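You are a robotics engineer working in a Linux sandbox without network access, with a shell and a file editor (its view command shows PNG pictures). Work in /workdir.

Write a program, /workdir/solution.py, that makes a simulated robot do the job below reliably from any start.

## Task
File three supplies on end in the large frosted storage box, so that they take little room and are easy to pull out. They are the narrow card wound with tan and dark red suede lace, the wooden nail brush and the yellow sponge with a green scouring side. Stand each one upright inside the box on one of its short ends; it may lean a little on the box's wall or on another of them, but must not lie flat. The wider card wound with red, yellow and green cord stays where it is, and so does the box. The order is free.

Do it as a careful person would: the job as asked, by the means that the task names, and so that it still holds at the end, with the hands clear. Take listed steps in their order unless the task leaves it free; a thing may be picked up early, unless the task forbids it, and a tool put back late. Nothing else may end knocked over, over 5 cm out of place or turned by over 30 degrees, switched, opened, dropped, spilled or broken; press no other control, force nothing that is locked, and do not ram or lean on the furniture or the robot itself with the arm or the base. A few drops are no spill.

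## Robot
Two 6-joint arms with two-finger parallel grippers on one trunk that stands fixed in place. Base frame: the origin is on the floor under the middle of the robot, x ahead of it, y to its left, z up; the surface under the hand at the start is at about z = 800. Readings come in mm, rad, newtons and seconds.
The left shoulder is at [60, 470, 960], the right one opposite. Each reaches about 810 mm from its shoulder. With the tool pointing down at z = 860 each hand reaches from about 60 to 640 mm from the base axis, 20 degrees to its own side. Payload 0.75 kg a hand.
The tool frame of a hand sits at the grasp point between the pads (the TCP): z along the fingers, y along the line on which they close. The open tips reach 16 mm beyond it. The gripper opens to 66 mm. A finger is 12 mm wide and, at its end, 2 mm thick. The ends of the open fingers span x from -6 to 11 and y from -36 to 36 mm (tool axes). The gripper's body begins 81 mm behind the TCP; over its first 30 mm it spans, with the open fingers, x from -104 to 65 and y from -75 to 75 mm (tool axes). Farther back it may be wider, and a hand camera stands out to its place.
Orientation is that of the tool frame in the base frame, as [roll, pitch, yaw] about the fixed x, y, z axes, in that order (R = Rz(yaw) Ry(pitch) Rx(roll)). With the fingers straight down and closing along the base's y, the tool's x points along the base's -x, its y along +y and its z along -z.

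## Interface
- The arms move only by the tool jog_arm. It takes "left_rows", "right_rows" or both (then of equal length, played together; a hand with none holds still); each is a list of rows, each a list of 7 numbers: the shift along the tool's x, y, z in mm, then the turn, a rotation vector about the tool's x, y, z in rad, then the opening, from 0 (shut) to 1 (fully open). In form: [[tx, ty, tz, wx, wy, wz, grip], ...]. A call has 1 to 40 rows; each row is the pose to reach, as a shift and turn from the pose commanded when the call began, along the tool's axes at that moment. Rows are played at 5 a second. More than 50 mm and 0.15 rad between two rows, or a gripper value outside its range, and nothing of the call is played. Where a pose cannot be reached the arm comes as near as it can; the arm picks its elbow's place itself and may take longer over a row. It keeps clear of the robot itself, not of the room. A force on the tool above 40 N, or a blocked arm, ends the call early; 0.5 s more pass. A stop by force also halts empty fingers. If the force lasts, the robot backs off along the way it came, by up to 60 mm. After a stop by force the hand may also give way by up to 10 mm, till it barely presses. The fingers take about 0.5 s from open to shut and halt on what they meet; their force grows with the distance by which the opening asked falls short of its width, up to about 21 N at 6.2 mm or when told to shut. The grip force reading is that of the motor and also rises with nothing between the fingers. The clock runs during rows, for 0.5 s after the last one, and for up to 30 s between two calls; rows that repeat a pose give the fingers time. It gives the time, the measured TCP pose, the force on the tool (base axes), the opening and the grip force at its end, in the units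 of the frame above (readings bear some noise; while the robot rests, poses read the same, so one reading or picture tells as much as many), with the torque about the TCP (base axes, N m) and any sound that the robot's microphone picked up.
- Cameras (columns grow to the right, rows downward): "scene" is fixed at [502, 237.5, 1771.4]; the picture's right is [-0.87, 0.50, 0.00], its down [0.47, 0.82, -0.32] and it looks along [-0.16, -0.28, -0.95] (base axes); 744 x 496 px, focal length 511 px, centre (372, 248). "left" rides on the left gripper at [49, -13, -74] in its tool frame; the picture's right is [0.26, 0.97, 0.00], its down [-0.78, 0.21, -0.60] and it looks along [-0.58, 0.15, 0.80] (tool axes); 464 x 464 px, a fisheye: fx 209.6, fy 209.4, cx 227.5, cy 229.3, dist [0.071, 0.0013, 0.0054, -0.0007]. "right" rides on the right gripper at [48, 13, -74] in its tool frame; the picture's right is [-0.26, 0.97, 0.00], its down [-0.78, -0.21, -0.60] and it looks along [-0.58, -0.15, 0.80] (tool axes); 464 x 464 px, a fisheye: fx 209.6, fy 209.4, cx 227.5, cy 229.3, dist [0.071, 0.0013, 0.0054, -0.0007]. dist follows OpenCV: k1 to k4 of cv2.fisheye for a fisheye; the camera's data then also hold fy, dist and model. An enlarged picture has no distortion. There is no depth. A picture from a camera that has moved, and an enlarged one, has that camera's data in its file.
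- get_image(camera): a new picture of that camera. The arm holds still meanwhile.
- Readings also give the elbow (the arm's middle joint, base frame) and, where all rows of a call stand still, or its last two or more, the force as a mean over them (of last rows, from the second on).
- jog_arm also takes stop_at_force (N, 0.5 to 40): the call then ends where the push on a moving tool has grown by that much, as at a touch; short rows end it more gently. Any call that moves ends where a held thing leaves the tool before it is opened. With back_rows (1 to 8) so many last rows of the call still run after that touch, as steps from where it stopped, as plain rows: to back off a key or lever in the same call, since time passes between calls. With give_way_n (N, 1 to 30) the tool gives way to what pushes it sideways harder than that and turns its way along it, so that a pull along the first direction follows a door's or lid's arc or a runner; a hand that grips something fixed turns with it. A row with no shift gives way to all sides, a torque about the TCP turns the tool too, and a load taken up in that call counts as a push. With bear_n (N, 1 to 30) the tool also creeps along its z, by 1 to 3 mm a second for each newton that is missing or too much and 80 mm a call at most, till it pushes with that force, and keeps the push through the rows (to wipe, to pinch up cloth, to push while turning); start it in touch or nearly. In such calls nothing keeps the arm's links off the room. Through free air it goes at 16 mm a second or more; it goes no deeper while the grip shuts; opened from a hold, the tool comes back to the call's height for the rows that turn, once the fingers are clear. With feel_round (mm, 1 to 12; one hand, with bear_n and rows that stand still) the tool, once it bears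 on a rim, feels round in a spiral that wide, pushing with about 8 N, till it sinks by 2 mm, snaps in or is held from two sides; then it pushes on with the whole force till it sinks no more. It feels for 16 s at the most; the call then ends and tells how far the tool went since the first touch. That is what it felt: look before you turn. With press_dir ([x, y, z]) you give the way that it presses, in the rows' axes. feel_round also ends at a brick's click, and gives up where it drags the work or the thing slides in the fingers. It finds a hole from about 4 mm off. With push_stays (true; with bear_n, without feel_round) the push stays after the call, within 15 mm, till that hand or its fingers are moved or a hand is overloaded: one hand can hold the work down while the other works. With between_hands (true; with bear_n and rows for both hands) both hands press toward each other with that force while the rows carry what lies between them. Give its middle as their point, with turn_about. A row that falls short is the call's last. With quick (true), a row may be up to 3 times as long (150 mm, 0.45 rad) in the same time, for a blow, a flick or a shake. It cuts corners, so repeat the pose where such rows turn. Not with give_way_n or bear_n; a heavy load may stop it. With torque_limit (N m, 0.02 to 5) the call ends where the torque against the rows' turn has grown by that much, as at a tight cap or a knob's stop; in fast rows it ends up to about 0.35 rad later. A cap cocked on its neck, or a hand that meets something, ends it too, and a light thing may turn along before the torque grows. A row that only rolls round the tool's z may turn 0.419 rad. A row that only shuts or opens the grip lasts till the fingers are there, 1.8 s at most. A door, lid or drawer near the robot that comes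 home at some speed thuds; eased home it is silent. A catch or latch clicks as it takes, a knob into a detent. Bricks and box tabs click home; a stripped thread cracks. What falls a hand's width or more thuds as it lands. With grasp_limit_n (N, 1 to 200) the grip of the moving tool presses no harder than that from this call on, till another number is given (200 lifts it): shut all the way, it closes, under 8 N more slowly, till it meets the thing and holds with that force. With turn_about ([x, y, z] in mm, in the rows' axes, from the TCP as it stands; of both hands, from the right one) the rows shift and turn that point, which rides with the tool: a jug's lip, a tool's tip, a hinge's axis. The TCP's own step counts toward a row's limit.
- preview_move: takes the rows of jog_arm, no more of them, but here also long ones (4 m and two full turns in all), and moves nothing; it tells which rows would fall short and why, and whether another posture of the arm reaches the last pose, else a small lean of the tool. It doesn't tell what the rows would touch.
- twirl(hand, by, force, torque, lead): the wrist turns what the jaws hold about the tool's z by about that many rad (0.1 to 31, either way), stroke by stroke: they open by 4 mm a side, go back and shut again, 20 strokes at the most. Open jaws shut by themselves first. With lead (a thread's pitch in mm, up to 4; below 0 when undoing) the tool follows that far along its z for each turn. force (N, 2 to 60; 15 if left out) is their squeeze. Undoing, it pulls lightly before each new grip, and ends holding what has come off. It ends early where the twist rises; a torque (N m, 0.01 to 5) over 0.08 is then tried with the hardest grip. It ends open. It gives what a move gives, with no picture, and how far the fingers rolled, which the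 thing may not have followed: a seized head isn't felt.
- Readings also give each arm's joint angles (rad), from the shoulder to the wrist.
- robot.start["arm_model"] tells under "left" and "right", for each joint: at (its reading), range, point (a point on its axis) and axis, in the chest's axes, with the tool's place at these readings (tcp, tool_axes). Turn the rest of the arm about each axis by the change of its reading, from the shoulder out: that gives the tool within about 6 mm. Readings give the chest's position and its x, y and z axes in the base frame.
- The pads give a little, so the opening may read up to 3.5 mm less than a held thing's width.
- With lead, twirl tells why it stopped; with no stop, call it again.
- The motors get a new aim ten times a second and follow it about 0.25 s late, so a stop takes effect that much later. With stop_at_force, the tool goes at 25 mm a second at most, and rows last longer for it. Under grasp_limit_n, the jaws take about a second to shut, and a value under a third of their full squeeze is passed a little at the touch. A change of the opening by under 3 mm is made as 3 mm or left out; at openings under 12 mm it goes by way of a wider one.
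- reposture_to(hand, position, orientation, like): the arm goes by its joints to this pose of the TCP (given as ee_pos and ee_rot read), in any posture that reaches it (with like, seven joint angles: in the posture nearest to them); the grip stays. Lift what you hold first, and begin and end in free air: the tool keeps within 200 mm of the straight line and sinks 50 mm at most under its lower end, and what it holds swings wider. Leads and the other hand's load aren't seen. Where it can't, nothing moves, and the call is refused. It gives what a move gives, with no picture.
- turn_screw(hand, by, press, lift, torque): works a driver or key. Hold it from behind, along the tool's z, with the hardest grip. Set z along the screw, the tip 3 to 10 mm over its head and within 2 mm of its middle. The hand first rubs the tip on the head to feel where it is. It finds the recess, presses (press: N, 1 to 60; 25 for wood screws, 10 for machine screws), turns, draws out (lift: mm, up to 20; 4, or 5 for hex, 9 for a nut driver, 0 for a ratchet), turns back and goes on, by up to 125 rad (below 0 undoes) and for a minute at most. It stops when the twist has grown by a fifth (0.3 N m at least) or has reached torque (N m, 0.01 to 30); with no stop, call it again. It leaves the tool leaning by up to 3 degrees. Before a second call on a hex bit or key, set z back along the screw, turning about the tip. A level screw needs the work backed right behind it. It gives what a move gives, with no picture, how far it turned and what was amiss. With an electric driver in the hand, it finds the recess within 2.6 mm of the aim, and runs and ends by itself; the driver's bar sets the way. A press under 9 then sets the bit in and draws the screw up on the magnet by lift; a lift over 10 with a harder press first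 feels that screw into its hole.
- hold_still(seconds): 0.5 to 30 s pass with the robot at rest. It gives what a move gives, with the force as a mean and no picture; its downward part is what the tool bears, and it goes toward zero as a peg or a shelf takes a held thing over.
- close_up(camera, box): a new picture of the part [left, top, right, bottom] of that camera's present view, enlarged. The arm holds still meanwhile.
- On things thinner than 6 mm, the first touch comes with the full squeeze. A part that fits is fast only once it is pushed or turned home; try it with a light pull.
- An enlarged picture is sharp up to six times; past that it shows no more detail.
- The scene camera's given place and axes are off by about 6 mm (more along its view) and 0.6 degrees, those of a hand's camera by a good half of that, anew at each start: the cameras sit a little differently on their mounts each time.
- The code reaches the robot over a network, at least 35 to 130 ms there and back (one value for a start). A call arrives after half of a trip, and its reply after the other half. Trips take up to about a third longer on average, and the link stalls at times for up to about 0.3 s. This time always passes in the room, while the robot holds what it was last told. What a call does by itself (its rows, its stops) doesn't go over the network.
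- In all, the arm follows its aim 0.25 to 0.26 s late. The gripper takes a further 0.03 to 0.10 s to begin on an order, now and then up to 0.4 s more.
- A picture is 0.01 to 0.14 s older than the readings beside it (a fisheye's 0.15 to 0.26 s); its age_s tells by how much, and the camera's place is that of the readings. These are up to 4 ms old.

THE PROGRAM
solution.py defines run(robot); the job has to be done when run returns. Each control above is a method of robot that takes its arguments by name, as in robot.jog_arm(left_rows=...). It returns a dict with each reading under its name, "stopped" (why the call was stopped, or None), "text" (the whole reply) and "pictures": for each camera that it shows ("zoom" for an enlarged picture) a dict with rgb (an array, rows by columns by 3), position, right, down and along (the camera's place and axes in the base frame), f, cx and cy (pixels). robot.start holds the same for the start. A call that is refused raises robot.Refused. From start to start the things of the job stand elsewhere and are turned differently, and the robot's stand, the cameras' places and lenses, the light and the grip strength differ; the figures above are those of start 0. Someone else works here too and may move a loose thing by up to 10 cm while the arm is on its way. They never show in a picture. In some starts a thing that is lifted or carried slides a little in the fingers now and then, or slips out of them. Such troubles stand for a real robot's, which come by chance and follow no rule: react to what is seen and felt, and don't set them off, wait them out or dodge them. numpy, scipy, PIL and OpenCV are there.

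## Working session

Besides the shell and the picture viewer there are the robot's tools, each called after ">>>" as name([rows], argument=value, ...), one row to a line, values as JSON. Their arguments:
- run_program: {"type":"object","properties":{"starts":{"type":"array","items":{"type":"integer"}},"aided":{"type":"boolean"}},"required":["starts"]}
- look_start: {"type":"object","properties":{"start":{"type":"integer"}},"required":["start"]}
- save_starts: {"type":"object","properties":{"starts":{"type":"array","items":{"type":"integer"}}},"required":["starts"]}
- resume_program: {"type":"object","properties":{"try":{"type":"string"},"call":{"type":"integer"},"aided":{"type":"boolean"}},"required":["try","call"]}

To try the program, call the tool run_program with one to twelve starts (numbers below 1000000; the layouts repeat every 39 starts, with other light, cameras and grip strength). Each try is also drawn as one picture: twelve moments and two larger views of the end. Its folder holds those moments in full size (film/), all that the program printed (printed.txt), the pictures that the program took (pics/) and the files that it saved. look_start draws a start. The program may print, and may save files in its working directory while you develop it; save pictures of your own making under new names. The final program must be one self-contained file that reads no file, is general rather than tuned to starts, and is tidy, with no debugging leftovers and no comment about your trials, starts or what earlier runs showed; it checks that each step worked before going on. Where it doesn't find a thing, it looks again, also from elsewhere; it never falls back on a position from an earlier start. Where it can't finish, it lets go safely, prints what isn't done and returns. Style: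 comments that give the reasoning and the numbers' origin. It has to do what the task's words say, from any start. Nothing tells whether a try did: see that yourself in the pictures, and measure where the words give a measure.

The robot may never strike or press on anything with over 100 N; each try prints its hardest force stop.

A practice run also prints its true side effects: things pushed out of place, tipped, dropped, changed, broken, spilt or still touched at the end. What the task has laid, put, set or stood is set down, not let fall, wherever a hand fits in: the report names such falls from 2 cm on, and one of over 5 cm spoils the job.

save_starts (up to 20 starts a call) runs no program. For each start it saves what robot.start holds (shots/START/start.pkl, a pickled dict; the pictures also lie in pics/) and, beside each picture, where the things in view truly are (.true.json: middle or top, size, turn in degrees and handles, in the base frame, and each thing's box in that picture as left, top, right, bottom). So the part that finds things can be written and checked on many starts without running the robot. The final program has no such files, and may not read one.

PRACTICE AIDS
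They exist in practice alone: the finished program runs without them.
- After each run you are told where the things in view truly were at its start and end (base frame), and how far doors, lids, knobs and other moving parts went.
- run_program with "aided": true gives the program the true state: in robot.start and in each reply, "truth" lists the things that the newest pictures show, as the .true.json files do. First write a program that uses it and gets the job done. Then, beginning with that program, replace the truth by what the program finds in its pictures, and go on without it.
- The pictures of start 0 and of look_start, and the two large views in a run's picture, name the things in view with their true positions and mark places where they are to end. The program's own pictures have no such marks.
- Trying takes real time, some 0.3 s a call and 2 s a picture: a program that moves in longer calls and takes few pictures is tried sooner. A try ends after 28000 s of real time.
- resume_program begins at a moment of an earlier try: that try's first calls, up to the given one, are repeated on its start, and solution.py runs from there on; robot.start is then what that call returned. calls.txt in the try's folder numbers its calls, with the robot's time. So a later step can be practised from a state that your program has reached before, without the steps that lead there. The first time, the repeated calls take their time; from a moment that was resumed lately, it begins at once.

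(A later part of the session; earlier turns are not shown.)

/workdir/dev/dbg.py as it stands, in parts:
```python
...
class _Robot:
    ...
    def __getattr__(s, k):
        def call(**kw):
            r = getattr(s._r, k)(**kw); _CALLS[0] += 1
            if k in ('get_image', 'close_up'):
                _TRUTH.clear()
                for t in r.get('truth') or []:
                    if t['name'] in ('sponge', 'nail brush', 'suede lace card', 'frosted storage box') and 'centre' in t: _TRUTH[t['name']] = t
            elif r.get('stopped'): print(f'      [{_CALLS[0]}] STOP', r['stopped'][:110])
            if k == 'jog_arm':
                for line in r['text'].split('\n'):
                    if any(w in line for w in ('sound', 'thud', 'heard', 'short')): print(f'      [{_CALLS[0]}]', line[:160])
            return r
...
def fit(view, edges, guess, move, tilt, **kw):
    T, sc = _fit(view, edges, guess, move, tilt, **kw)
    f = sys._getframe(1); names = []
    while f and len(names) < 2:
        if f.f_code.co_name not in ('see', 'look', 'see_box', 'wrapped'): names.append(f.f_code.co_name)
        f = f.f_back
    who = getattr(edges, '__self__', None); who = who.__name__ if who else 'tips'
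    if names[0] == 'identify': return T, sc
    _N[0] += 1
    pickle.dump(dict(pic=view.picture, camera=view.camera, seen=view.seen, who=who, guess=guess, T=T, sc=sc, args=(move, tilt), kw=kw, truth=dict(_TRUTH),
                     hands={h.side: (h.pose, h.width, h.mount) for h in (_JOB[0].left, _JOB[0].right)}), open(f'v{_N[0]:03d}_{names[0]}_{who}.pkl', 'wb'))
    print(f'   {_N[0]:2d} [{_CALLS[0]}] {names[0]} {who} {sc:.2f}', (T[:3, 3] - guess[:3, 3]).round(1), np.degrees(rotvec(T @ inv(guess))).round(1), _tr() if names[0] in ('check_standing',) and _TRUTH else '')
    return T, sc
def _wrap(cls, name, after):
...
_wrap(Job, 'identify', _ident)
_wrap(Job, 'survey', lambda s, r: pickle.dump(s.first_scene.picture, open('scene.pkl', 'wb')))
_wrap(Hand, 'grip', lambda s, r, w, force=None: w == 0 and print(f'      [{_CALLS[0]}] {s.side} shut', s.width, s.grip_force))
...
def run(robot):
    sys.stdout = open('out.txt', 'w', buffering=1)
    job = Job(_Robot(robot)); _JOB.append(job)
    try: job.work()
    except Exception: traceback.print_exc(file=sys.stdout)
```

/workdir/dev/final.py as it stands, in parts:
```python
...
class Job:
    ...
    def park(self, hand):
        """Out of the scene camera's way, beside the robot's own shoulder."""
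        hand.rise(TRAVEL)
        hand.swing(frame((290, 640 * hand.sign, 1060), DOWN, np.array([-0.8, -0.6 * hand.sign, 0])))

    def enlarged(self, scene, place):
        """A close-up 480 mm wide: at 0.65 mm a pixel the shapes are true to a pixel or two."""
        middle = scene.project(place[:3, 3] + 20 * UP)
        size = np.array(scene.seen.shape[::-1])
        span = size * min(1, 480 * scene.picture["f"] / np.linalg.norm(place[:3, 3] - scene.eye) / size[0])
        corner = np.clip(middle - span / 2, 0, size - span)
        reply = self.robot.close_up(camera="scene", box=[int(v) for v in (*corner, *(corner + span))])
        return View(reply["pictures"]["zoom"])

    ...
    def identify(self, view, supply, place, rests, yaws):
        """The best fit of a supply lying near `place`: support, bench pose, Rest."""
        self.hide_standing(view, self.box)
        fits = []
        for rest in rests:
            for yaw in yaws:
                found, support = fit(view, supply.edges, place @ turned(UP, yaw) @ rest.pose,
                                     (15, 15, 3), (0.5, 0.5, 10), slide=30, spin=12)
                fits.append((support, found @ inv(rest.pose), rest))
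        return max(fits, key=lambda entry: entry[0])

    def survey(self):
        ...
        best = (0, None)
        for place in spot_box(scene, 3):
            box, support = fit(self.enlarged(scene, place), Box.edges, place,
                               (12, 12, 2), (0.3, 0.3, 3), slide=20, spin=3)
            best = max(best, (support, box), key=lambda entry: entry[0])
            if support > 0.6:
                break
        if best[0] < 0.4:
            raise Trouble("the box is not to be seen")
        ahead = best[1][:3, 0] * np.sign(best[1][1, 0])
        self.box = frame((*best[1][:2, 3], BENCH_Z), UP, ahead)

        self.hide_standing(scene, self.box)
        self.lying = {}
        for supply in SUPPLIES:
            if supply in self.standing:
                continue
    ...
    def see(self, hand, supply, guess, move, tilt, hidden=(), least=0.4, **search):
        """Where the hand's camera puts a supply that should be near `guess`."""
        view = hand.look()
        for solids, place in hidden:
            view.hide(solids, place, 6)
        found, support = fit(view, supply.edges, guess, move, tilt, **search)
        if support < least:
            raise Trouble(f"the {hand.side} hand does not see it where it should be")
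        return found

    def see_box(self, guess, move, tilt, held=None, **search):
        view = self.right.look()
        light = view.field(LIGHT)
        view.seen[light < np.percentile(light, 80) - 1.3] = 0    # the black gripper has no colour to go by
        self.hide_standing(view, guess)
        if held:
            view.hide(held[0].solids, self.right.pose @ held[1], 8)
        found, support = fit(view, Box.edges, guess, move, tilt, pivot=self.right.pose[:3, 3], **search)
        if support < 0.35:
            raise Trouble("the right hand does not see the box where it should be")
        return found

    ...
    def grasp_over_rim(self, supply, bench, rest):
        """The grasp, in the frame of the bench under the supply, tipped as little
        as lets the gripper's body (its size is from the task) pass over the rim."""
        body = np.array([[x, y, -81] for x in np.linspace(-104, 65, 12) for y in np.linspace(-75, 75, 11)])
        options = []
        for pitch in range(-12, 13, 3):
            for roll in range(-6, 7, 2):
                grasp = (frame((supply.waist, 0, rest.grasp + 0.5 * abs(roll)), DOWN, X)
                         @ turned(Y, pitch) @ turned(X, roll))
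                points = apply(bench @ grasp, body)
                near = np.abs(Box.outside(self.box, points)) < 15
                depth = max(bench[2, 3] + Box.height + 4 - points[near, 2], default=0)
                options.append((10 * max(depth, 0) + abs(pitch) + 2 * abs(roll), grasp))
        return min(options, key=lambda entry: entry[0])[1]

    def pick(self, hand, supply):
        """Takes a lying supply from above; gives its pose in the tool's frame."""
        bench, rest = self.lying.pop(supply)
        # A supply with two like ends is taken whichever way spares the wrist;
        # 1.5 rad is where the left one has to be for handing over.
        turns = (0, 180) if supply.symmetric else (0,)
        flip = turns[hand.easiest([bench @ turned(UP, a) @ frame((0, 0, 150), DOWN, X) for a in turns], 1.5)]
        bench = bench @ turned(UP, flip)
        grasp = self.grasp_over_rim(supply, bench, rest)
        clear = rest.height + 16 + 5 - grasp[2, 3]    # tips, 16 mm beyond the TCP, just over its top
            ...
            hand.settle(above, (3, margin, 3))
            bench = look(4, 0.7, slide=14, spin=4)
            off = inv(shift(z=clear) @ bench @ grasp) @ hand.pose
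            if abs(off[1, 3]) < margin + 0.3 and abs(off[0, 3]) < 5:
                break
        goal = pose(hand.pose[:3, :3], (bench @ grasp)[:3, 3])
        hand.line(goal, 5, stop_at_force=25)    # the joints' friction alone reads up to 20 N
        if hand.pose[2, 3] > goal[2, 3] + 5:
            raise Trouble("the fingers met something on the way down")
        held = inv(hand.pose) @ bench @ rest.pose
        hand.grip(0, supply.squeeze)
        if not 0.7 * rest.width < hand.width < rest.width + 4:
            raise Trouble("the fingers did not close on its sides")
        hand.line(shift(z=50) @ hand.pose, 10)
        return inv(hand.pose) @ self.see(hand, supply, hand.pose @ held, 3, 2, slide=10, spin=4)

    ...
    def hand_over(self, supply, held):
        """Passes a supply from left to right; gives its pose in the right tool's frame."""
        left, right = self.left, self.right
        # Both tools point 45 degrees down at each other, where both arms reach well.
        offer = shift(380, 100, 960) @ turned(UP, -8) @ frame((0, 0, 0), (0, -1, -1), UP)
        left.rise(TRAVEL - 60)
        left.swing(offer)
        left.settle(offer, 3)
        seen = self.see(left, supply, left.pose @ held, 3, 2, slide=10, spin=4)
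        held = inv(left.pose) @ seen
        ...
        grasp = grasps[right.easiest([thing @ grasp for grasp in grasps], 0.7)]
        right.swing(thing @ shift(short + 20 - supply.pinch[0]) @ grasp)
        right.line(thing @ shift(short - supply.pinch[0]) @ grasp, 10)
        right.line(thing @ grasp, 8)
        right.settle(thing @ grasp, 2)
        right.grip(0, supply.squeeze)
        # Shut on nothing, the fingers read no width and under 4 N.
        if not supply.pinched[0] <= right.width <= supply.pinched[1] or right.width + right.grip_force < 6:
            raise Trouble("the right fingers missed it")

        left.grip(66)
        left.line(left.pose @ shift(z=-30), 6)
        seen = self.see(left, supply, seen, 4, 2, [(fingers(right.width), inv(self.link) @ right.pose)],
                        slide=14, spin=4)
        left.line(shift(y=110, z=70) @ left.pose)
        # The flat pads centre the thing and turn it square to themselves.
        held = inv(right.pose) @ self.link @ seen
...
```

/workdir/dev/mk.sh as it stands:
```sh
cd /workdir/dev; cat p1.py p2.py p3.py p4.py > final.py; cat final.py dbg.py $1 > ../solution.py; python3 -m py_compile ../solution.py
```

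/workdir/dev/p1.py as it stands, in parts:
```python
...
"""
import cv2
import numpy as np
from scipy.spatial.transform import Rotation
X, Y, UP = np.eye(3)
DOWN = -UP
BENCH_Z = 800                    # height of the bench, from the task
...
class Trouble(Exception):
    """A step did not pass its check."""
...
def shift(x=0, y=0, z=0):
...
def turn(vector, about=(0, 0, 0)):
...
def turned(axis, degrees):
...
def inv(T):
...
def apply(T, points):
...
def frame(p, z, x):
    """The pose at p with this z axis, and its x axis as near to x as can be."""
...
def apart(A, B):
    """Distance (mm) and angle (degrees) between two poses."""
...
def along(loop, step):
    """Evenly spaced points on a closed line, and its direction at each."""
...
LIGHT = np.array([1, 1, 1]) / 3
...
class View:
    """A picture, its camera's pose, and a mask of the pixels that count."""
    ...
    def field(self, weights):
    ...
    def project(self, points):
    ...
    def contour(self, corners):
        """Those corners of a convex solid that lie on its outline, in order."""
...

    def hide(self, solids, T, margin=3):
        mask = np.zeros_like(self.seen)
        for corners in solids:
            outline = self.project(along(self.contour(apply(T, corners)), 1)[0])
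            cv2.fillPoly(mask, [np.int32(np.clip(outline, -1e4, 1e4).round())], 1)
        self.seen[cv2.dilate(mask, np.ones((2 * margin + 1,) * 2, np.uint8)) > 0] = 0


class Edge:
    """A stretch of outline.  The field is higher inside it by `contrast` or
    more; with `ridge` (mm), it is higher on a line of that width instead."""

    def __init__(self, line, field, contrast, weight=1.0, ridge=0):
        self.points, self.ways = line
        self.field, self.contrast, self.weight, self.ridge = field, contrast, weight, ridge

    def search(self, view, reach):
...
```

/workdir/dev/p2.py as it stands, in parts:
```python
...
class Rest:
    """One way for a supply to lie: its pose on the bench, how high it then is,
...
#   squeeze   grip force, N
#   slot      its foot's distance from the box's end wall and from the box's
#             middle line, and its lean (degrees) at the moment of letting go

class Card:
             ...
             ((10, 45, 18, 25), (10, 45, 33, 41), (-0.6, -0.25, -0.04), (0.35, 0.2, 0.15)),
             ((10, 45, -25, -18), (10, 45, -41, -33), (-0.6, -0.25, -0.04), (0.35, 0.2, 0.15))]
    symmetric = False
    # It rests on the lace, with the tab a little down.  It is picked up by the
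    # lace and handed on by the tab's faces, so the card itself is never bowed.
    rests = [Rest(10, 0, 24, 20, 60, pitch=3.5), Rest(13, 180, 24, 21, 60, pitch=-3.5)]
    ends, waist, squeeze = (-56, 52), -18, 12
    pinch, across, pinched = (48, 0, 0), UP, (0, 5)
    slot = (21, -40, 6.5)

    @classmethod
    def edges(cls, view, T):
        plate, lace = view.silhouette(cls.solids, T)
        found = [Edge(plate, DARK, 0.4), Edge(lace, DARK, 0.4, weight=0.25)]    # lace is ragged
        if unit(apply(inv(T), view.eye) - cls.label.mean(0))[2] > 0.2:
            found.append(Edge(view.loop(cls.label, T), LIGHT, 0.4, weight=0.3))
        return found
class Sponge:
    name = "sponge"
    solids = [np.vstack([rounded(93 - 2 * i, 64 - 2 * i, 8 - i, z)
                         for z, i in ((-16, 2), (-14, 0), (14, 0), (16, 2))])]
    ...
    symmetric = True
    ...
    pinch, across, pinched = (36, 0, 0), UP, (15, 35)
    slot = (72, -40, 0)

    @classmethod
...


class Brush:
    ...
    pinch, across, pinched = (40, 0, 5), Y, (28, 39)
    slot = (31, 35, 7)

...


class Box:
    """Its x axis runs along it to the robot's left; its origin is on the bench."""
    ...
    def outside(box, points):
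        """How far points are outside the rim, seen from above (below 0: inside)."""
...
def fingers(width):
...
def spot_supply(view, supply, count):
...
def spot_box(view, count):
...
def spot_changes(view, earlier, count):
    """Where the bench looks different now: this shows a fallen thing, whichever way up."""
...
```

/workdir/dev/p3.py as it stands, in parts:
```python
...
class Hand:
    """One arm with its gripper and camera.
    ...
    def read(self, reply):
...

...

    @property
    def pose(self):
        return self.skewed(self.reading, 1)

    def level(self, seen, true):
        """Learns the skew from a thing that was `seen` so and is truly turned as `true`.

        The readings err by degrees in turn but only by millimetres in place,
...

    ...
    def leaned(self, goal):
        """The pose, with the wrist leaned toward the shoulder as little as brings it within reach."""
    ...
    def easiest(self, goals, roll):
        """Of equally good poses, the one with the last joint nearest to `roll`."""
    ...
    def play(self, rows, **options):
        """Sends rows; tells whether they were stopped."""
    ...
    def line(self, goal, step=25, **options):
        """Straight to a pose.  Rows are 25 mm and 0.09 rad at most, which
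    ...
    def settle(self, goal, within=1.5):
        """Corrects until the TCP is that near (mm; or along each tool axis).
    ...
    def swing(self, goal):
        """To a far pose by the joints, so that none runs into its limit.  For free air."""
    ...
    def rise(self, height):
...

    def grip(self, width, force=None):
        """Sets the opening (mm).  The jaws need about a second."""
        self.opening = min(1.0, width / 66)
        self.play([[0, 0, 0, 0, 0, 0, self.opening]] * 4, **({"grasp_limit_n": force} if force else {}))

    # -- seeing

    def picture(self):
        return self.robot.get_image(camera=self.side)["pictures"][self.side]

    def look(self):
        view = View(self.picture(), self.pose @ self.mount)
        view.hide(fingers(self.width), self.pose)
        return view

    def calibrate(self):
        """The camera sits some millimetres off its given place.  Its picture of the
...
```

```bash
cd /workdir/dev; python3 - <<'E'
s=open('p1.py').read()
s=s.replace('''import cv2
import numpy as np''','''import copy

import cv2
import numpy as np''')
a=s.index("    def hide(self, solids"); b=s.index("class Edge:")
s=s[:a]+'''    def masked(self, mask):
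        view = copy.copy(self)
        view.seen = self.seen * np.uint8(mask == 0)
        return view

    def without(self, solids, T, margin=3):
        """The same view, with the pixels that these solids cover left out."""
        mask = np.zeros_like(self.seen)
        for corners in solids:
            outline = self.project(along(self.contour(apply(T, corners)), 1)[0])
            cv2.fillPoly(mask, [np.int32(np.clip(outline, -1e4, 1e4).round())], 1)
        return self.masked(cv2.dilate(mask, np.ones((2 * margin + 1,) * 2, np.uint8)))

    def pixels(self, length, place):
        """How many pixels a length spans at that place."""
        return length * self.picture["f"] / np.linalg.norm(place[:3, 3] - self.eye)


'''+s[b:]
open('p1.py','w').write(s)

s=open('p3.py').read()
s=s.replace('''        view = View(self.picture(), self.pose @ self.mount)
        view.hide(fingers(self.width), self.pose)
        return view
''','''        return View(self.picture(), self.pose @ self.mount).without(fingers(self.width), self.pose)
''')
s=s.replace('''    # -- seeing
''','''    @property
    def holds(self):
        # Shut on nothing, the fingers read no width and under 4 N.
        return self.opening == 0 and self.width + self.grip_force > 6

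    # -- seeing
''')
open('p3.py','w').write(s)

s=open('p2.py').read()
s=s.replace("slot = (21, -40, 6.5)","slot, leans = (21, -40), (6.5, 13)")
s=s.replace("slot = (72, -40, 0)","slot, leans = (72, -40), (0, 0)")
s=s.replace("slot = (31, 35, 7)","slot, leans = (31, 35), (7, 12)")
s=s.replace('''#   slot      its foot's distance from the box's end wall and from the box's
#             middle line, and its lean (degrees) at the moment of letting go
''','''#   slot      its foot's distance from the box's end wall and middle line
#   leans     toward that wall (degrees): when let go, and once it rests on it
''')
open('p2.py','w').write(s)
E
cat > p4.py <<'E'
# ---------------------------------------------------------------- the job

# The card goes first because its sharp outline shows how the hands truly sit;
# the brush, wood against wood, relies on that.
SUPPLIES = (Card, Sponge, Brush)
TRIES = 5        # for each supply
TRAVEL = 1045    # TCP height at which a thing hanging 105 mm below clears those in the box


def in_slot(supply, lean):
    """A supply's pose in the box, its face (the card's label, the brush's back) away from the wall."""
    distance, aside = supply.slot
    upright = frame((Box.end_wall + distance, aside, Box.floor), X, UP)
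    return upright @ turned(Y, lean) @ shift(-supply.ends[0])


class Job:
    def __init__(self, robot):
        self.robot = robot
        self.left, self.right = Hand(robot, "left"), Hand(robot, "right")
        self.first_scene = None
        self.box = None            # as last found on the bench
        self.box_by_hand = None    # as the right hand sees it
        self.standing = {}         # supply: its pose in the box's frame
        self.link = None           # takes poses seen by the left hand to those seen by the right
        self.refuge = {}           # hand: the tool pose at which it can set down what it holds

    # -- finding things

    def park(self, hand):
        """Out of the scene camera's way, beside the robot's own shoulder."""
        hand.rise(TRAVEL)
        hand.swing(frame((290, 640 * hand.sign, 1060), DOWN, np.array([-0.8, -0.6 * hand.sign, 0])))

    def views(self):
        """Views of the bench: the scene camera's, then the hands' own from three places."""
        self.park(self.left)
        self.park(self.right)
        scene = View(self.robot.get_image(camera="scene")["pictures"]["scene"])
        self.first_scene = self.first_scene or scene
        yield scene
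        for hand, y in ((self.right, -200), (self.left, 120), (self.left, 360)):
            hand.swing(hand.leaned(frame((330, y, 1060), DOWN, -X)))
            view = hand.look()
            self.park(hand)
            yield view

    def enlarged(self, view, place):
        """A close-up 480 mm wide: at 0.65 mm a pixel the shapes are true to a pixel or two."""
        if view.fisheye:
            return view
        size = np.array(view.seen.shape[::-1])
        span = size * min(1, view.pixels(480, place) / size[0])
        corner = np.clip(view.project(place[:3, 3] + 20 * UP) - span / 2, 0, size - span)
        reply = self.robot.close_up(camera="scene", box=[int(v) for v in (*corner, *(corner + span))])
        return View(reply["pictures"]["zoom"])

    def without_standing(self, view, box, but=None):
        for supply, place in self.standing.items():
            if supply is not but:
                view = view.without(supply.solids, box @ place, 5)
        return view

    def find_box(self):
        for view in self.views():
            for place in spot_box(view, 3):
                close = self.enlarged(view, place)
                box, support = fit(close, Box.edges, place, (12, 12, 2), (0.3, 0.3, 3),
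                                   slide=close.pixels(13, place), spin=3)
                if support > 0.45:
                    self.box = frame(box[:3, 3], UP, box[:3, 0] * np.sign(box[1, 0]))
                    return
        raise Trouble("the box is not to be seen")

    def identify(self, view, supply, place, rests, yaws):
        """The best fit of a supply lying near `place`: support, bench pose, Rest."""
        view = self.without_standing(view, self.box)
        fits = []
        for rest in rests:
            for yaw in yaws:
                found, support = fit(view, supply.edges, place @ turned(UP, yaw) @ rest.pose,
                                     (15, 15, 3), (0.5, 0.5, 10), slide=view.pixels(20, place), spin=12)
                fits.append((support, found @ inv(rest.pose), rest))
        return max(fits, key=lambda entry: entry[0])

    def find(self, supply):
        """Where a supply lies now: the pose of the bench under it, and its Rest."""
        for view in self.views():
            clear = self.without_standing(view, self.box)
            places = spot_supply(clear, supply, 3)
            searches = [(place, supply.rests[:1], (-15, 15)) for place in places]
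            # A thing that has fallen may lie any way up, and shows as a change.
            if not view.fisheye:
                places = spot_changes(clear, self.first_scene, 4) + places
            searches += [(place, supply.rests, range(0, 180 if supply.symmetric else 360, 30)) for place in places]
            best = (0.55,)
            for place, rests, yaws in searches:
                found = self.identify(self.enlarged(view, place), supply, place, rests, yaws)
                best = max(best, found, key=lambda entry: entry[0])
                if best[0] > 0.65:
                    break
            if len(best) > 1:
                return best[1:]
        raise Trouble("it is not to be seen")

    def see(self, hand, supply, guess, move, tilt, hidden=None, least=0.4, **search):
        """Where the hand's camera puts a supply that should be near `guess`."""
        view = hand.look()
        found, support = fit(view.without(*hidden, 6) if hidden else view,
                             supply.edges, guess, move, tilt, **search)
        if support < least:
            raise Trouble(f"the {hand.side} hand does not see it where it should be")
        return found

    def see_box(self, view, move, tilt, **search):
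        """Corrects box_by_hand from a view of the right hand's."""
        light = view.field(LIGHT)
        view = view.masked(light < np.percentile(light, 80) - 1.3)    # the black gripper has no colour to go by
        found, support = fit(self.without_standing(view, self.box_by_hand), Box.edges, self.box_by_hand,
                             move, tilt, pivot=self.right.pose[:3, 3], **search)
        if support < 0.35:
            raise Trouble("the right hand does not see the box where it should be")
        self.box_by_hand = found
        return found

    def locate_box(self):
        """Finds the box, and then how the right hand sees it from above."""
        right = self.right
        self.box_by_hand = None
        self.find_box()
        box = pose(self.box[:3, :3], (*self.box[:2, 3], BENCH_Z))
        right.swing(right.leaned(box @ frame((-40, -10, 260), DOWN, Y)))
        right.calibrate()
        self.box_by_hand = box
        if right.skew is None:
            self.box_by_hand = right.level(self.see_box(right.look(), 8, 4, slide=30, spin=8), box)
        else:
            self.see_box(right.look(), 8, 1.5, slide=24, spin=3)

    # -- picking up

    def grasp_over_rim(self, supply, bench, rest):
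        """The grasp, in the frame of the bench under the supply, tipped as little
        as lets the gripper's body (its size is from the task) pass over the rim."""
        body = np.array([[x, y, -81] for x in np.linspace(-104, 65, 12) for y in np.linspace(-75, 75, 11)])
        options = []
        for pitch in range(-12, 13, 3):
            for roll in range(-6, 7, 2):
                grasp = (frame((supply.waist, 0, rest.grasp + 0.5 * abs(roll)), DOWN, X)
                         @ turned(Y, pitch) @ turned(X, roll))
                points = apply(bench @ grasp, body)
                near = np.abs(Box.outside(self.box, points)) < 15
                depth = max(bench[2, 3] + Box.height + 4 - points[near, 2], default=0)
                options.append((10 * max(depth, 0) + abs(pitch) + 2 * abs(roll), grasp))
        return min(options, key=lambda entry: entry[0])[1]

    def pick(self, hand, supply, bench, rest):
        """Takes a lying supply from above; gives its pose in the tool's frame."""
        # A supply with two like ends is taken whichever way spares the wrist;
        # 1.5 rad is where the left one has to be for handing over.
        turns = (0, 180) if supply.symmetric else (0,)
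        flip = turns[hand.easiest([bench @ turned(UP, a) @ frame((0, 0, 60), DOWN, X) for a in turns], 1.5)]
        bench = bench @ turned(UP, flip)
        grasp = self.grasp_over_rim(supply, bench, rest)
        clear = rest.height + 16 + 5 - grasp[2, 3]    # tips, 16 mm beyond the TCP, just over its top

        def look(move, tilt, **search):
            return self.see(hand, supply, bench @ rest.pose, move, (tilt, tilt, 4),
                            least=0.55, **search) @ inv(rest.pose)

        hand.swing(hand.leaned(shift(z=TRAVEL - 30 - BENCH_Z - grasp[2, 3]) @ bench @ grasp))
        hand.line(hand.leaned(shift(z=clear + 60) @ bench @ grasp))
        hand.calibrate()
        if hand.skew is None:
            bench = hand.level(look(8, 4, slide=36, spin=10, pivot=hand.pose[:3, 3]), bench)
        else:
            bench = look(8, 0.7, slide=36, spin=10)
        hand.grip(min(66, rest.width + 18))    # no wider than needed, for the neighbours' sake
        margin = np.clip((hand.width - rest.width) / 2 - 0.3, 0.7, 2)
        for _ in range(3):
            above = shift(z=clear) @ bench @ grasp
            hand.line(above, 10)
            hand.settle(above, (3, margin, 3))
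            bench = look(4, 0.7, slide=14, spin=4)
            off = inv(shift(z=clear) @ bench @ grasp) @ hand.pose
            if abs(off[1, 3]) < margin + 0.3 and abs(off[0, 3]) < 5:
                break
        goal = pose(hand.pose[:3, :3], (bench @ grasp)[:3, 3])
        hand.line(goal, 5, stop_at_force=25)    # the joints' friction alone reads up to 20 N
        if hand.pose[2, 3] > goal[2, 3] + 5:
            raise Trouble("the fingers met something on the way down")
        held = inv(hand.pose) @ bench @ rest.pose
        self.refuge[hand] = hand.pose
        hand.grip(0, supply.squeeze)
        if not 0.7 * rest.width < hand.width < rest.width + 4:
            raise Trouble("the fingers did not close on its sides")
        hand.line(shift(z=50) @ hand.pose, 10)
        return inv(hand.pose) @ self.see(hand, supply, hand.pose @ held, 3, 2, slide=10, spin=4)

    # -- handing over

    def hand_over(self, supply, held):
        """Passes a supply from left to right; gives its pose in the right tool's frame."""
        left, right = self.left, self.right
        # Both tools point 45 degrees down at each other, where both arms reach well.
        offer = shift(380, 100, 960) @ turned(UP, -8) @ frame((0, 0, 0), (0, -1, -1), UP)
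        left.rise(TRAVEL - 60)
        left.swing(offer)
        left.settle(offer, 3)
        seen = self.see(left, supply, left.pose @ held, 3, 2, slide=10, spin=4)
        held = inv(left.pose) @ seen

        short = supply.ends[1] + 16 + 20    # the fingertips wait 20 mm short of its top end
        if self.link is None:
            # Raised by 45 mm, the right camera sees the same face as the left one,
            # from 35 degrees above it and against the bench.
            lookout = frame((short, 0, 0), -X, -held[2, :3]) @ shift(45)
            thing = seen
            right.swing(thing @ shift(40) @ lookout)
            for move, tilt, slide in ((8, 3, 24), (3, 2, 8)):
                right.line(thing @ lookout, 10)
                thing = self.see(right, supply, thing, move, tilt, (fingers(left.width), thing @ inv(held)),
                                 least=0.55, slide=slide, spin=2 * tilt)
            self.link = thing @ inv(seen)
        thing = self.link @ seen
        sides = (Y, -Y) if supply.across is UP else (UP,)    # where its camera goes; not on the bristles' side
        grasps = [frame(supply.pinch, -X, side) for side in sides]
        grasp = grasps[right.easiest([thing @ grasp for grasp in grasps], 0.7)]
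        right.swing(thing @ shift(short + 20 - supply.pinch[0]) @ grasp)
        right.line(thing @ shift(short - supply.pinch[0]) @ grasp, 10)
        right.line(thing @ grasp, 8)
        right.settle(thing @ grasp, 2)
        right.grip(0, supply.squeeze)
        if not (right.holds and supply.pinched[0] <= right.width <= supply.pinched[1]):
            raise Trouble("the right fingers missed it")

        left.grip(66)
        self.refuge[right] = self.box_by_hand @ frame((0, 0, supply.pinch[0] - supply.ends[0]), DOWN, Y)
        left.line(left.pose @ shift(z=-30), 6)
        seen = self.see(left, supply, seen, 4, 2, (fingers(right.width), inv(self.link) @ right.pose),
                        slide=14, spin=4)
        left.line(shift(y=110, z=70) @ left.pose)
        # The flat pads centre the thing and turn it square to themselves.
        held = inv(right.pose) @ self.link @ seen
        axis = held[:3, :3] @ supply.across
        held = turn(np.cross(axis, Y) * np.sign(axis[1])) @ held
        held[1, 3] = 0
        return held

    # -- standing it up

    def stand(self, supply, held):
        right = self.right
        # The card and the sponge may face either way, which spares the wrist.
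        rolls = [turned(X, roll) for roll in ((0, 180) if supply.across is UP else (0,))]
        tools = [in_slot(supply, supply.leans[0]) @ roll @ inv(held) for roll in rolls]
        way = right.easiest([self.box_by_hand @ tool for tool in tools], 0.5)
        tool = tools[way]
        over = shift(z=TRAVEL - BENCH_Z - tool[2, 3])

        def look(move, tilt, **search):
            return self.see_box(right.look().without(supply.solids, right.pose @ held, 8), move, tilt, **search)

        right.line(shift(y=-40, z=TRAVEL - right.pose[2, 3]) @ right.pose)
        right.swing(over @ self.box_by_hand @ tool)
        box = look(8, 1.5, slide=24, spin=3)
        right.line(over @ box @ tool)
        right.line(shift(z=30) @ box @ tool, 15)
        box = look(3, 0.7, slide=8)
        right.line(shift(z=24) @ box @ tool, 5)
        right.settle(shift(z=24) @ box @ tool, (2, 1.2, 4) if supply.across is UP else (1.2, 2, 4))
        # A steady descent keeps the joints' friction steady, so 3 N can be felt.
        right.line(shift(z=12) @ box @ tool, 4)
        for _ in range(3):    # a stop well above the floor is believed only if it comes again
            touched = right.line(shift(z=-7) @ box @ tool, 2, stop_at_force=3)
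            if not touched or right.pose[2, 3] < (box @ tool)[2, 3] + 3:
                break

        # There is little room at the wall, so the fingers open only a little, and
        # follow the wall's way as they rise so that the thing tips toward it.
        right.grip(right.width + (7 if supply is Card else 16))
        toward_wall = -box[:3, 0] * (supply is Card)
        right.line(shift(*(10 * UP + 2 * toward_wall)) @ right.pose, 3)
        right.line(shift(*(12 * UP + 4 * toward_wall)) @ right.pose, 3)
        right.line(shift(z=20) @ right.pose, 6)
        self.standing[supply] = in_slot(supply, supply.leans[1]) @ rolls[way]

    def inspect(self):
        """Looks at the slots from their open side, and forgets what does not stand there."""
        right = self.right
        right.rise(TRAVEL)
        right.grip(66)
        right.swing(right.leaned(self.box_by_hand @ frame((-10, 0, 245), DOWN, X)))
        view = right.look()
        box = self.see_box(view, 8, 1.5, slide=24, spin=3)
        for supply, place in list(self.standing.items()):
            found, support = fit(self.without_standing(view, box, but=supply), supply.edges, box @ place,
                                 (5, 5, 2), 4, slide=12, spin=6, pivot=apply(box @ place, (supply.ends[0], 0, 0)))
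            self.standing[supply] = inv(box) @ found
            if support < 0.45 or found[2, 0] < np.cos(np.radians(25)):
                print(f"{supply.name}: it does not stand")
                del self.standing[supply]

    # -- the whole job

    def let_go(self):
        """After a failed step, leaves both hands open and clear, with nothing let fall."""
        left, right = self.left, self.right
        for hand in (left, right):
            hand.wait()
        for hand in (right, left):
            if not hand.holds or (hand is right and left.holds):
                hand.grip(min(66, hand.width + 16))
                hand.line(hand.leaned(hand.pose @ shift(z=-50)), 10)
                hand.grip(66)
                self.park(hand)
        for hand in (left, right):
            if hand.holds:
                refuge = self.refuge[hand]
                if apart(hand.pose, refuge)[0] > 60:
                    hand.rise(TRAVEL)
                    hand.swing(hand.leaned(shift(z=TRAVEL - refuge[2, 3]) @ refuge))
                    hand.line(shift(z=30) @ refuge, 15)
                hand.line(refuge, 3, stop_at_force=6)
                hand.grip(min(66, hand.width + 16))
                hand.line(hand.leaned(shift(z=50) @ hand.pose), 10)
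                hand.grip(66)

    def file(self, supply):
        if self.box_by_hand is None:
            self.locate_box()
        held = self.pick(self.left, supply, *self.find(supply))
        self.stand(supply, self.hand_over(supply, held))
        self.inspect()

    def work(self):
        tries = dict.fromkeys(SUPPLIES, TRIES)
        while waiting := [supply for supply in SUPPLIES if supply not in self.standing and tries[supply]]:
            supply = waiting[0]
            tries[supply] -= 1
            try:
                self.file(supply)
            except (Trouble, self.robot.Refused) as why:
                print(f"{supply.name}: {why}")
                self.let_go()
                self.box_by_hand = None


def run(robot):
    Job(robot).work()
E
python3 - <<'E'
s=open('/workdir/dev/p3.py').read()
s=s.replace('''    def grip(self, width, force=None):
        """Sets the opening (mm).  The jaws need about a second."""
        self.opening = min(1.0, width / 66)
        self.play([[0, 0, 0, 0, 0, 0, self.opening]] * 4, **({"grasp_limit_n": force} if force else {}))
''','''    def wait(self, **options):
        """Stands still for the second that the jaws need."""
        self.play([[0, 0, 0, 0, 0, 0, self.opening]] * 4, **options)

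    def grip(self, width, force=None):
        self.opening = min(1.0, width / 66)
        self.wait(**({"grasp_limit_n": force} if force else {}))
''')
open('/workdir/dev/p3.py','w').write(s)
s=open('/workdir/dev/dbg.py').read()
s=s.replace("('check_standing',)","('inspect',)")
s=s.replace("_wrap(Job, 'survey',","_wrap(Job, 'find_box',")
s=s.replace("    except Exception: traceback.print_exc(file=sys.stdout)","    except Exception: traceback.print_exc(file=sys.stdout)\n    print('END', [s.__name__ for s in job.standing])")
s=s.replace("elif r.get('stopped'): print(f'      [{_CALLS[0]}] STOP', r['stopped'][:110])","elif r.get('stopped') and 'as much as was asked' not in r['stopped']: print(f'      [{_CALLS[0]}] STOP', r['stopped'][:300])")
open('/workdir/dev/dbg.py','w').write(s)
E
sh mk.sh
```

```text
(no output)
```

>>> run_program(starts=[1,2,3,4,5,6], aided=true)

```text
start 1: the program ran to its end; ended at 15 s after 6 calls; force stops 0; side effects: none; picture: runs/016_start1/film.png
truly, at the start (base frame, mm): suede lace card middle [298.0, 152.0, 812.0], turned -98.0 degrees; frosted storage box top [349.0, -171.0, 803.0], turned 71.0 degrees; nail brush middle [319.0, 228.0, 817.0], turned -7.0 degrees; sponge middle [383.0, 393.0, 816.0]; frosted storage box middle [349.0, -171.0, 852.0], turned 71.0 degrees; copper ring middle [572.0, 545.0, 807.0], turned -90.0 degrees; polishing cloth middle [618.0, 110.0, 813.0], its own corners [[680.0, 95.0, 811.0], [662.0, 156.0, 815.0], [549.0, 143.0, 811.0], [571.0, 61.0, 811.0]], 46% lying open; ring dish middle [590.0, 550.0, 808.0], turned -90.0 degrees; gold ring middle [606.0, 536.0, 807.0], turned -90.0 degrees; rouge cloth middle [624.0, 115.0, 813.0], its own corners [[689.0, 102.0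, 813.0], [670.0, 156.0, 813.0], [561.0, 127.0, 814.0], [575.0, 72.0, 813.0]], 100% lying open; silver ring middle [598.0, 568.0, 807.0], turned -90.0 degrees; clear cord bag middle [701.0, -2.0, 822.0]
truly, at the end (base frame, mm): suede lace card middle [298.0, 152.0, 812.0], turned -98.0 degrees; frosted storage box top [349.0, -171.0, 803.0], turned 71.0 degrees; nail brush middle [319.0, 228.0, 817.0], turned -7.0 degrees; sponge middle [383.0, 393.0, 816.0]; spray bottle middle [565.0, 825.0, 935.0], turned -90.0 degrees; hammer middle [575.0, -500.0, 816.0], turned -90.0 degrees; copper ring middle [572.0, 545.0, 807.0], turned -90.0 degrees; silver display tray middle [595.0, 685.0, 804.0], turned -86.0 degrees; ring dish middle [590.0, 550.0, 808.0], turned -90.0 degrees; silver ring middle [598.0, 568.0, 807.0], turned -90.0 degrees; pliers middle [591.0, -773.0, 808.0], turned 0.0 degrees; gold ring middle [606.0, 536.0, 807.0], turned -90.0 degrees

start 2: the program ran to its end; ended at 31 s after 17 calls; force stops 1, the hardest at 40 N; side effects: none; picture: runs/016_start2/film.png
truly, at the start (base frame, mm): suede lace card middle [368.0, 172.0, 812.0], turned 102.0 degrees; frosted storage box top [364.0, -183.0, 803.0], turned -84.0 degrees; nail brush middle [411.0, 301.0, 817.0], turned 14.0 degrees; sponge middle [381.0, 390.0, 816.0]; frosted storage box middle [364.0, -183.0, 852.0], turned -84.0 degrees; copper ring middle [572.0, 545.0, 807.0], turned -90.0 degrees; polishing cloth middle [618.0, 110.0, 813.0], its own corners [[680.0, 95.0, 811.0], [662.0, 156.0, 815.0], [549.0, 143.0, 811.0], [571.0, 61.0, 811.0]], 46% lying open; rouge cloth middle [624.0, 115.0, 813.0], its own corners [[689.0, 102.0, 813.0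], [670.0, 156.0, 813.0], [561.0, 127.0, 814.0], [575.0, 72.0, 813.0]], 100% lying open; ring dish middle [590.0, 550.0, 808.0], turned -90.0 degrees; gold ring middle [606.0, 536.0, 807.0], turned -90.0 degrees; silver ring middle [598.0, 568.0, 807.0], turned -90.0 degrees; clear cord bag middle [701.0, -2.0, 822.0]; leather cord card middle [730.0, 16.0, 817.0], turned -90.0 degrees; silver display tray middle [595.0, 685.0, 804.0], turned -86.0 degrees; brass bangle middle [700.0, 515.0, 808.0], turned -90.0 degrees; silver chain spool middle [731.0, 118.0, 829.0], turned -90.0 degrees
truly, at the end (base frame, mm): suede lace card middle [368.0, 172.0, 812.0], turned 102.0 degrees; frosted storage box top [364.0, -183.0, 803.0], turned -84.0 degrees; nail brush middle [411.0, 301.0, 817.0], turned 14.0 degrees; sponge middle [381.0, 390.0, 816.0]; spray bottle middle [565.0, 825.0, 935.0], turned -90.0 degrees; hammer middle [575.0, -500.0, 816.0], turned -90.0 degrees; copper ring middle [572.0, 545.0, 807.0], turned -90.0 degrees; silver display tray middle [595.0, 685.0, 804.0], turned -86.0 degrees; ring dish middle [590.0, 550.0, 808.0], turned -90.0 degrees; silver ring middle [598.0, 568.0, 807.0], turned -90.0 degrees; pliers middle [591.0, -773.0, 808.0], turned 0.0 degrees; gold ring middle [606.0, 536.0, 807.0], turned -90.0 degrees

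start 3: the program ran to its end; ended at 13 s after 5 calls; force stops 0; side effects: none; picture: runs/016_start3/film.png
truly, at the start (base frame, mm): suede lace card middle [436.0, 122.0, 812.0], turned -105.0 degrees; frosted storage box top [368.0, -163.0, 803.0], turned 80.0 degrees; nail brush middle [312.0, 267.0, 817.0], turned 6.0 degrees; sponge middle [396.0, 354.0, 816.0]; frosted storage box middle [368.0, -163.0, 852.0], turned 80.0 degrees; polishing cloth middle [618.0, 60.0, 813.0], its own corners [[680.0, 45.0, 811.0], [662.0, 106.0, 815.0], [549.0, 93.0, 811.0], [571.0, 11.0, 811.0]], 46% lying open; rouge cloth middle [624.0, 65.0, 813.0], its own corners [[689.0, 52.0, 813.0], [670.0, 106.0, 813.0], [561.0, 77.0, 814.0], [575.0, 22.0, 813.0]], 100% lying open; copper ring middle [572.0, 495.0, 807.0], turned -90.0 degrees; ring dish middle [590.0, 500.0, 808.0], turned -90.0 degrees; gold ring middle [606.0, 486.0, 807.0], turned -90.0 degrees; clear cord bag middle [701.0, -52.0, 822.0]; silver display tray middle [595.0, 635.0, 804.0], turned -86.0 degrees; leather cord card middle [730.0, -35.0, 817.0], turned -90.0 degrees; brass bangle middle [700.0, 465.0, 808.0], turned -90.0 degrees; silver chain spool middle [731.0, 68.0, 829.0], turned -90.0 degrees; spray bottle middle [565.0, 775.0, 935.0], turned -90.0 degrees
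truly, at the end (base frame, mm): suede lace card middle [436.0, 122.0, 812.0], turned -105.0 degrees; frosted storage box top [368.0, -163.0, 803.0], turned 80.0 degrees; nail brush middle [312.0, 267.0, 817.0], turned 6.0 degrees; sponge middle [396.0, 354.0, 816.0]; spray bottle middle [565.0, 775.0, 935.0], turned -90.0 degrees; hammer middle [575.0, -550.0, 816.0], turned -90.0 degrees; silver display tray middle [595.0, 635.0, 804.0], turned -86.0 degrees; copper ring middle [572.0, 495.0, 807.0], turned -90.0 degrees; silver ring middle [598.0, 518.0, 807.0], turned -90.0 degrees; ring dish middle [590.0, 500.0, 808.0], turned -90.0 degrees; pliers middle [591.0, -823.0, 808.0], turned 0.0 degrees; gold ring middle [606.0, 486.0, 807.0], turned -90.0 degrees

start 4: the program ran to its end; ended at 10 s after 6 calls; force stops 0; side effects: none; picture: runs/016_start4/film.png
truly, at the start (base frame, mm): suede lace card middle [401.0, 58.0, 812.0], turned 89.0 degrees; frosted storage box top [319.0, -186.0, 803.0], turned -113.0 degrees; nail brush middle [262.0, 263.0, 817.0], turned -112.0 degrees; sponge middle [408.0, 195.0, 816.0]; coil winder crank middle [653.0, -420.0, 903.0], turned to 0.0 degrees (shut 0.0, open 360.0); hammer middle [525.0, -550.0, 816.0], turned -90.0 degrees; frosted storage box middle [319.0, -186.0, 852.0], turned -113.0 degrees; polishing cloth middle [568.0, 60.0, 813.0], its own corners [[630.0, 45.0, 811.0], [612.0, 106.0, 815.0], [499.0, 93.0, 811.0], [521.0, 11.0, 811.0]], 46% lying open; copper wire reel middle [684.0, -370.0, 848.0], turned to 0.0 degrees (shut 0.0, open 360.0); rouge cloth middle [574.0, 65.0, 813.0], its own corners [[639.0, 52.0, 813.0], [620.0, 106.0, 813.0], [511.0, 77.0, 814.0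], [525.0, 22.0, 813.0]], 100% lying open; punch guide middle [685.0, -595.0, 836.0], turned to -0.0 degrees (shut 0.0, open 100.0); stamping jig middle [680.0, -595.0, 821.0], turned -90.0 degrees; ring dish middle [540.0, 500.0, 808.0], turned -90.0 degrees; gold chain spool middle [674.0, 149.0, 834.0], turned -90.0 degrees; hole press lever middle [731.0, -717.0, 983.0], turned to -0.0 degrees (shut 0.0, open 123.0); silver chain spool middle [681.0, 68.0, 829.0], turned -90.0 degrees
truly, at the end (base frame, mm): suede lace card middle [401.0, 58.0, 812.0], turned 89.0 degrees; frosted storage box top [319.0, -186.0, 803.0], turned -113.0 degrees; nail brush middle [262.0, 263.0, 817.0], turned -112.0 degrees; sponge middle [408.0, 195.0, 816.0]; spray bottle trigger middle [515.0, 812.0, 1025.0], turned to -0.0 degrees (shut 0.0, open 20.0); spray bottle middle [515.0, 775.0, 935.0], turned -90.0 degrees; hammer middle [525.0, -550.0, 816.0], turned -90.0 degrees; silver display tray middle [545.0, 635.0, 804.0], turned -86.0 degrees; copper ring middle [522.0, 495.0, 807.0], turned -90.0 degrees; silver ring middle [548.0, 518.0, 807.0], turned -90.0 degrees; ring dish middle [540.0, 500.0, 808.0], turned -90.0 degrees; pliers middle [541.0, -823.0, 808.0], turned 0.0 degrees; gold ring middle [556.0, 486.0, 807.0], turned -90.0 degrees; hole press ram middle [670.0, -750.0, 921.0], slid to 0.0 (shut 0.0, open 28.0); measuring jug middle [560.0, 900.0, 872.0], turned 0.0 degrees
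truly, parts that move: coil winder crank turns from 0 (shut) to 360 (open) degrees: 0 at the start, 0 to 0 on the way, 0 at the end; copper wire reel turns from 0 (shut) to 360 (open) degrees: 0 at the start, 0 to 0 on the way, 0 at the end; punch guide turns from 0 (shut) to 100 (open) degrees: -0 at the start, -0 to -0 on the way, -0 at the end; hole press lever turns from 0 (shut) to 123 (open) degrees: -0 at the start, -0 to -0 on the way, -0 at the end; spray bottle trigger turns from 0 (shut) to 20 (open) degrees: -0 at the start, -0 to -0 on the way, -0 at the end; hole press ram slides from 0 (shut) to 28 (open) mm: 0 at the start, 0 to 0 on the way, 0 at the end

start 5: the program ran to its end; ended at 14 s after 5 calls; force stops 0; side effects: none; picture: runs/016_start5/film.png
truly, at the start (base frame, mm): suede lace card middle [409.0, 207.0, 812.0], turned 60.0 degrees; frosted storage box top [394.0, -80.0, 803.0], turned 110.0 degrees; nail brush middle [317.0, 397.0, 817.0], turned 92.0 degrees; sponge middle [448.0, 397.0, 816.0]; frosted storage box middle [394.0, -80.0, 852.0], turned 110.0 degrees; copper ring middle [622.0, 545.0, 807.0], turned -90.0 degrees; polishing cloth middle [668.0, 110.0, 813.0], its own corners [[730.0, 95.0, 811.0], [712.0, 156.0, 815.0], [599.0, 143.0, 811.0], [621.0, 61.0, 811.0]], 46% lying open; ring dish middle [640.0, 550.0, 808.0], turned -90.0 degrees; rouge cloth middle [674.0, 115.0, 813.0], its own corners [[739.0, 102.0, 813.0], [720.0, 156.0, 813.0], [611.0, 127.0, 814.0], [625.0, 72.0, 813.0]], 100% lying open; gold ring middle [656.0, 536.0, 807.0], turned -90.0 degrees; silver ring middle [648.0, 568.0, 807.0], turned -90.0 degrees
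truly, at the end (base frame, mm): suede lace card middle [409.0, 207.0, 812.0], turned 60.0 degrees; frosted storage box top [394.0, -80.0, 803.0], turned 110.0 degrees; nail brush middle [317.0, 397.0, 817.0], turned 92.0 degrees; sponge middle [448.0, 397.0, 816.0]; spray bottle middle [615.0, 825.0, 935.0], turned -90.0 degrees; hammer middle [625.0, -500.0, 816.0], turned -90.0 degrees; copper ring middle [622.0, 545.0, 807.0], turned -90.0 degrees; silver display tray middle [645.0, 685.0, 804.0], turned -86.0 degrees; ring dish middle [640.0, 550.0, 808.0], turned -90.0 degrees; silver ring middle [648.0, 568.0, 807.0], turned -90.0 degrees; pliers middle [641.0, -773.0, 808.0], turned 0.0 degrees

start 6: the program ran to its end; ended at 15 s after 5 calls; force stops 0; side effects: none; picture: runs/016_start6/film.png
truly, at the start (base frame, mm): suede lace card middle [417.0, 35.0, 812.0], turned -112.0 degrees; frosted storage box top [438.0, -237.0, 803.0], turned -99.0 degrees; nail brush middle [345.0, 253.0, 817.0], turned -52.0 degrees; sponge middle [476.0, 198.0, 816.0]; frosted storage box middle [438.0, -237.0, 852.0], turned -99.0 degrees; polishing cloth middle [668.0, 60.0, 813.0], its own corners [[730.0, 45.0, 811.0], [712.0, 106.0, 815.0], [599.0, 93.0, 811.0], [621.0, 11.0, 811.0]], 46% lying open; rouge cloth middle [674.0, 65.0, 813.0], its own corners [[739.0, 52.0, 813.0], [720.0, 106.0, 813.0], [611.0, 77.0, 814.0], [625.0, 22.0, 813.0]], 100% lying open; clear cord bag middle [751.0, -52.0, 822.0]
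truly, at the end (base frame, mm): suede lace card middle [417.0, 35.0, 812.0], turned -112.0 degrees; frosted storage box top [438.0, -237.0, 803.0], turned -99.0 degrees; nail brush middle [345.0, 253.0, 817.0], turned -52.0 degrees; sponge middle [476.0, 198.0, 816.0]; spray bottle middle [615.0, 775.0, 935.0], turned -90.0 degrees; hammer middle [625.0, -550.0, 816.0], turned -90.0 degrees; silver display tray middle [645.0, 635.0, 804.0], turned -86.0 degrees; copper ring middle [622.0, 495.0, 807.0], turned -90.0 degrees
```

```bash
cd /workdir/dev; tail -n 8 ../runs/016_start1/out.txt; head -30 ../runs/016_start2/out.txt; cat ../runs/016_start2/calls.txt | cut -c1-200
```

```text
  File "solution.py", line 1136, in fit
    T, sc = _fit(view, edges, guess, move, tilt, **kw)
            ~~~~^^^^^^^^^^^^^^^^^^^^^^^^^^^^^^^^^^^^^^
  File "solution.py", line 265, in fit
    for spread in [None] * (slide > 0) + [4, 2.7, 2, 1.4, 1]:    # px, coarse to fine
                  ~~~~~~~^~~~~~~~~~~~~
TypeError: can't multiply sequence by non-int of type 'numpy.bool'
END []
      [2] STOP stopped in row 3 (right hand): the force on the tool passed its limit at 40 N (the readings are from after the stop); the commanded pose is now the measured one
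suede lace card: stopped in row 3 (right hand): the force on the tool passed its limit at 40 N (the readings are from after the stop); the commanded pose is now the measured one
Traceback (most recent call last):
  File "solution.py", line 1180, in run
    try: job.work()
         ~~~~~~~~^^
  File "solution.py", line 1096, in work
    self.file(supply)
    ~~~~~~~~~^^^^^^^^
  File "solution.py", line 1085, in file
    self.locate_box()
    ~~~~~~~~~~~~~~~^^
  File "solution.py", line 884, in locate_box
    self.find_box()
    ~~~~~~~~~~~~~^^
  File "solution.py", line 1151, in wrapped
    r = old(self, *a, **k); after(self, r, *a, **k); return r
  File "solution.py", line 822, in find_box
    box, support = fit(close, Box.edges, place, (12, 12, 2), (0.3, 0.3, 3),
                   ~~~^^^^^^^^^^^^^^^^^^^^^^^^^^^^^^^^^^^^^^^^^^^^^^^^^^^^^
  File "solution.py", line 1136, in fit
    T, sc = _fit(view, edges, guess, move, tilt, **kw)
            ~~~~^^^^^^^^^^^^^^^^^^^^^^^^^^^^^^^^^^^^^^
  File "solution.py", line 265, in fit
    for spread in [None] * (slide > 0) + [4, 2.7, 2, 1.4, 1]:    # px, coarse to fine
                  ~~~~~~~^~~~~~~~~~~~~
TypeError: can't multiply sequence by non-int of type 'numpy.bool'
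END []
1 2.6 s jog_arm
2 4.0 s jog_arm
3 5.4 s jog_arm
4 6.8 s jog_arm
5 8.3 s jog_arm
6 10.4 s jog_arm
7 11.8 s jog_arm
8 13.0 s jog_arm
9 21.5 s jog_arm
10 22.9 s jog_arm
11 25.0 s jog_arm
12 26.4 s jog_arm
13 27.7 s jog_arm
14 28.7 s jog_arm
15 29.8 s jog_arm
16 29.9 s get_image
17 30.6 s close_up
```

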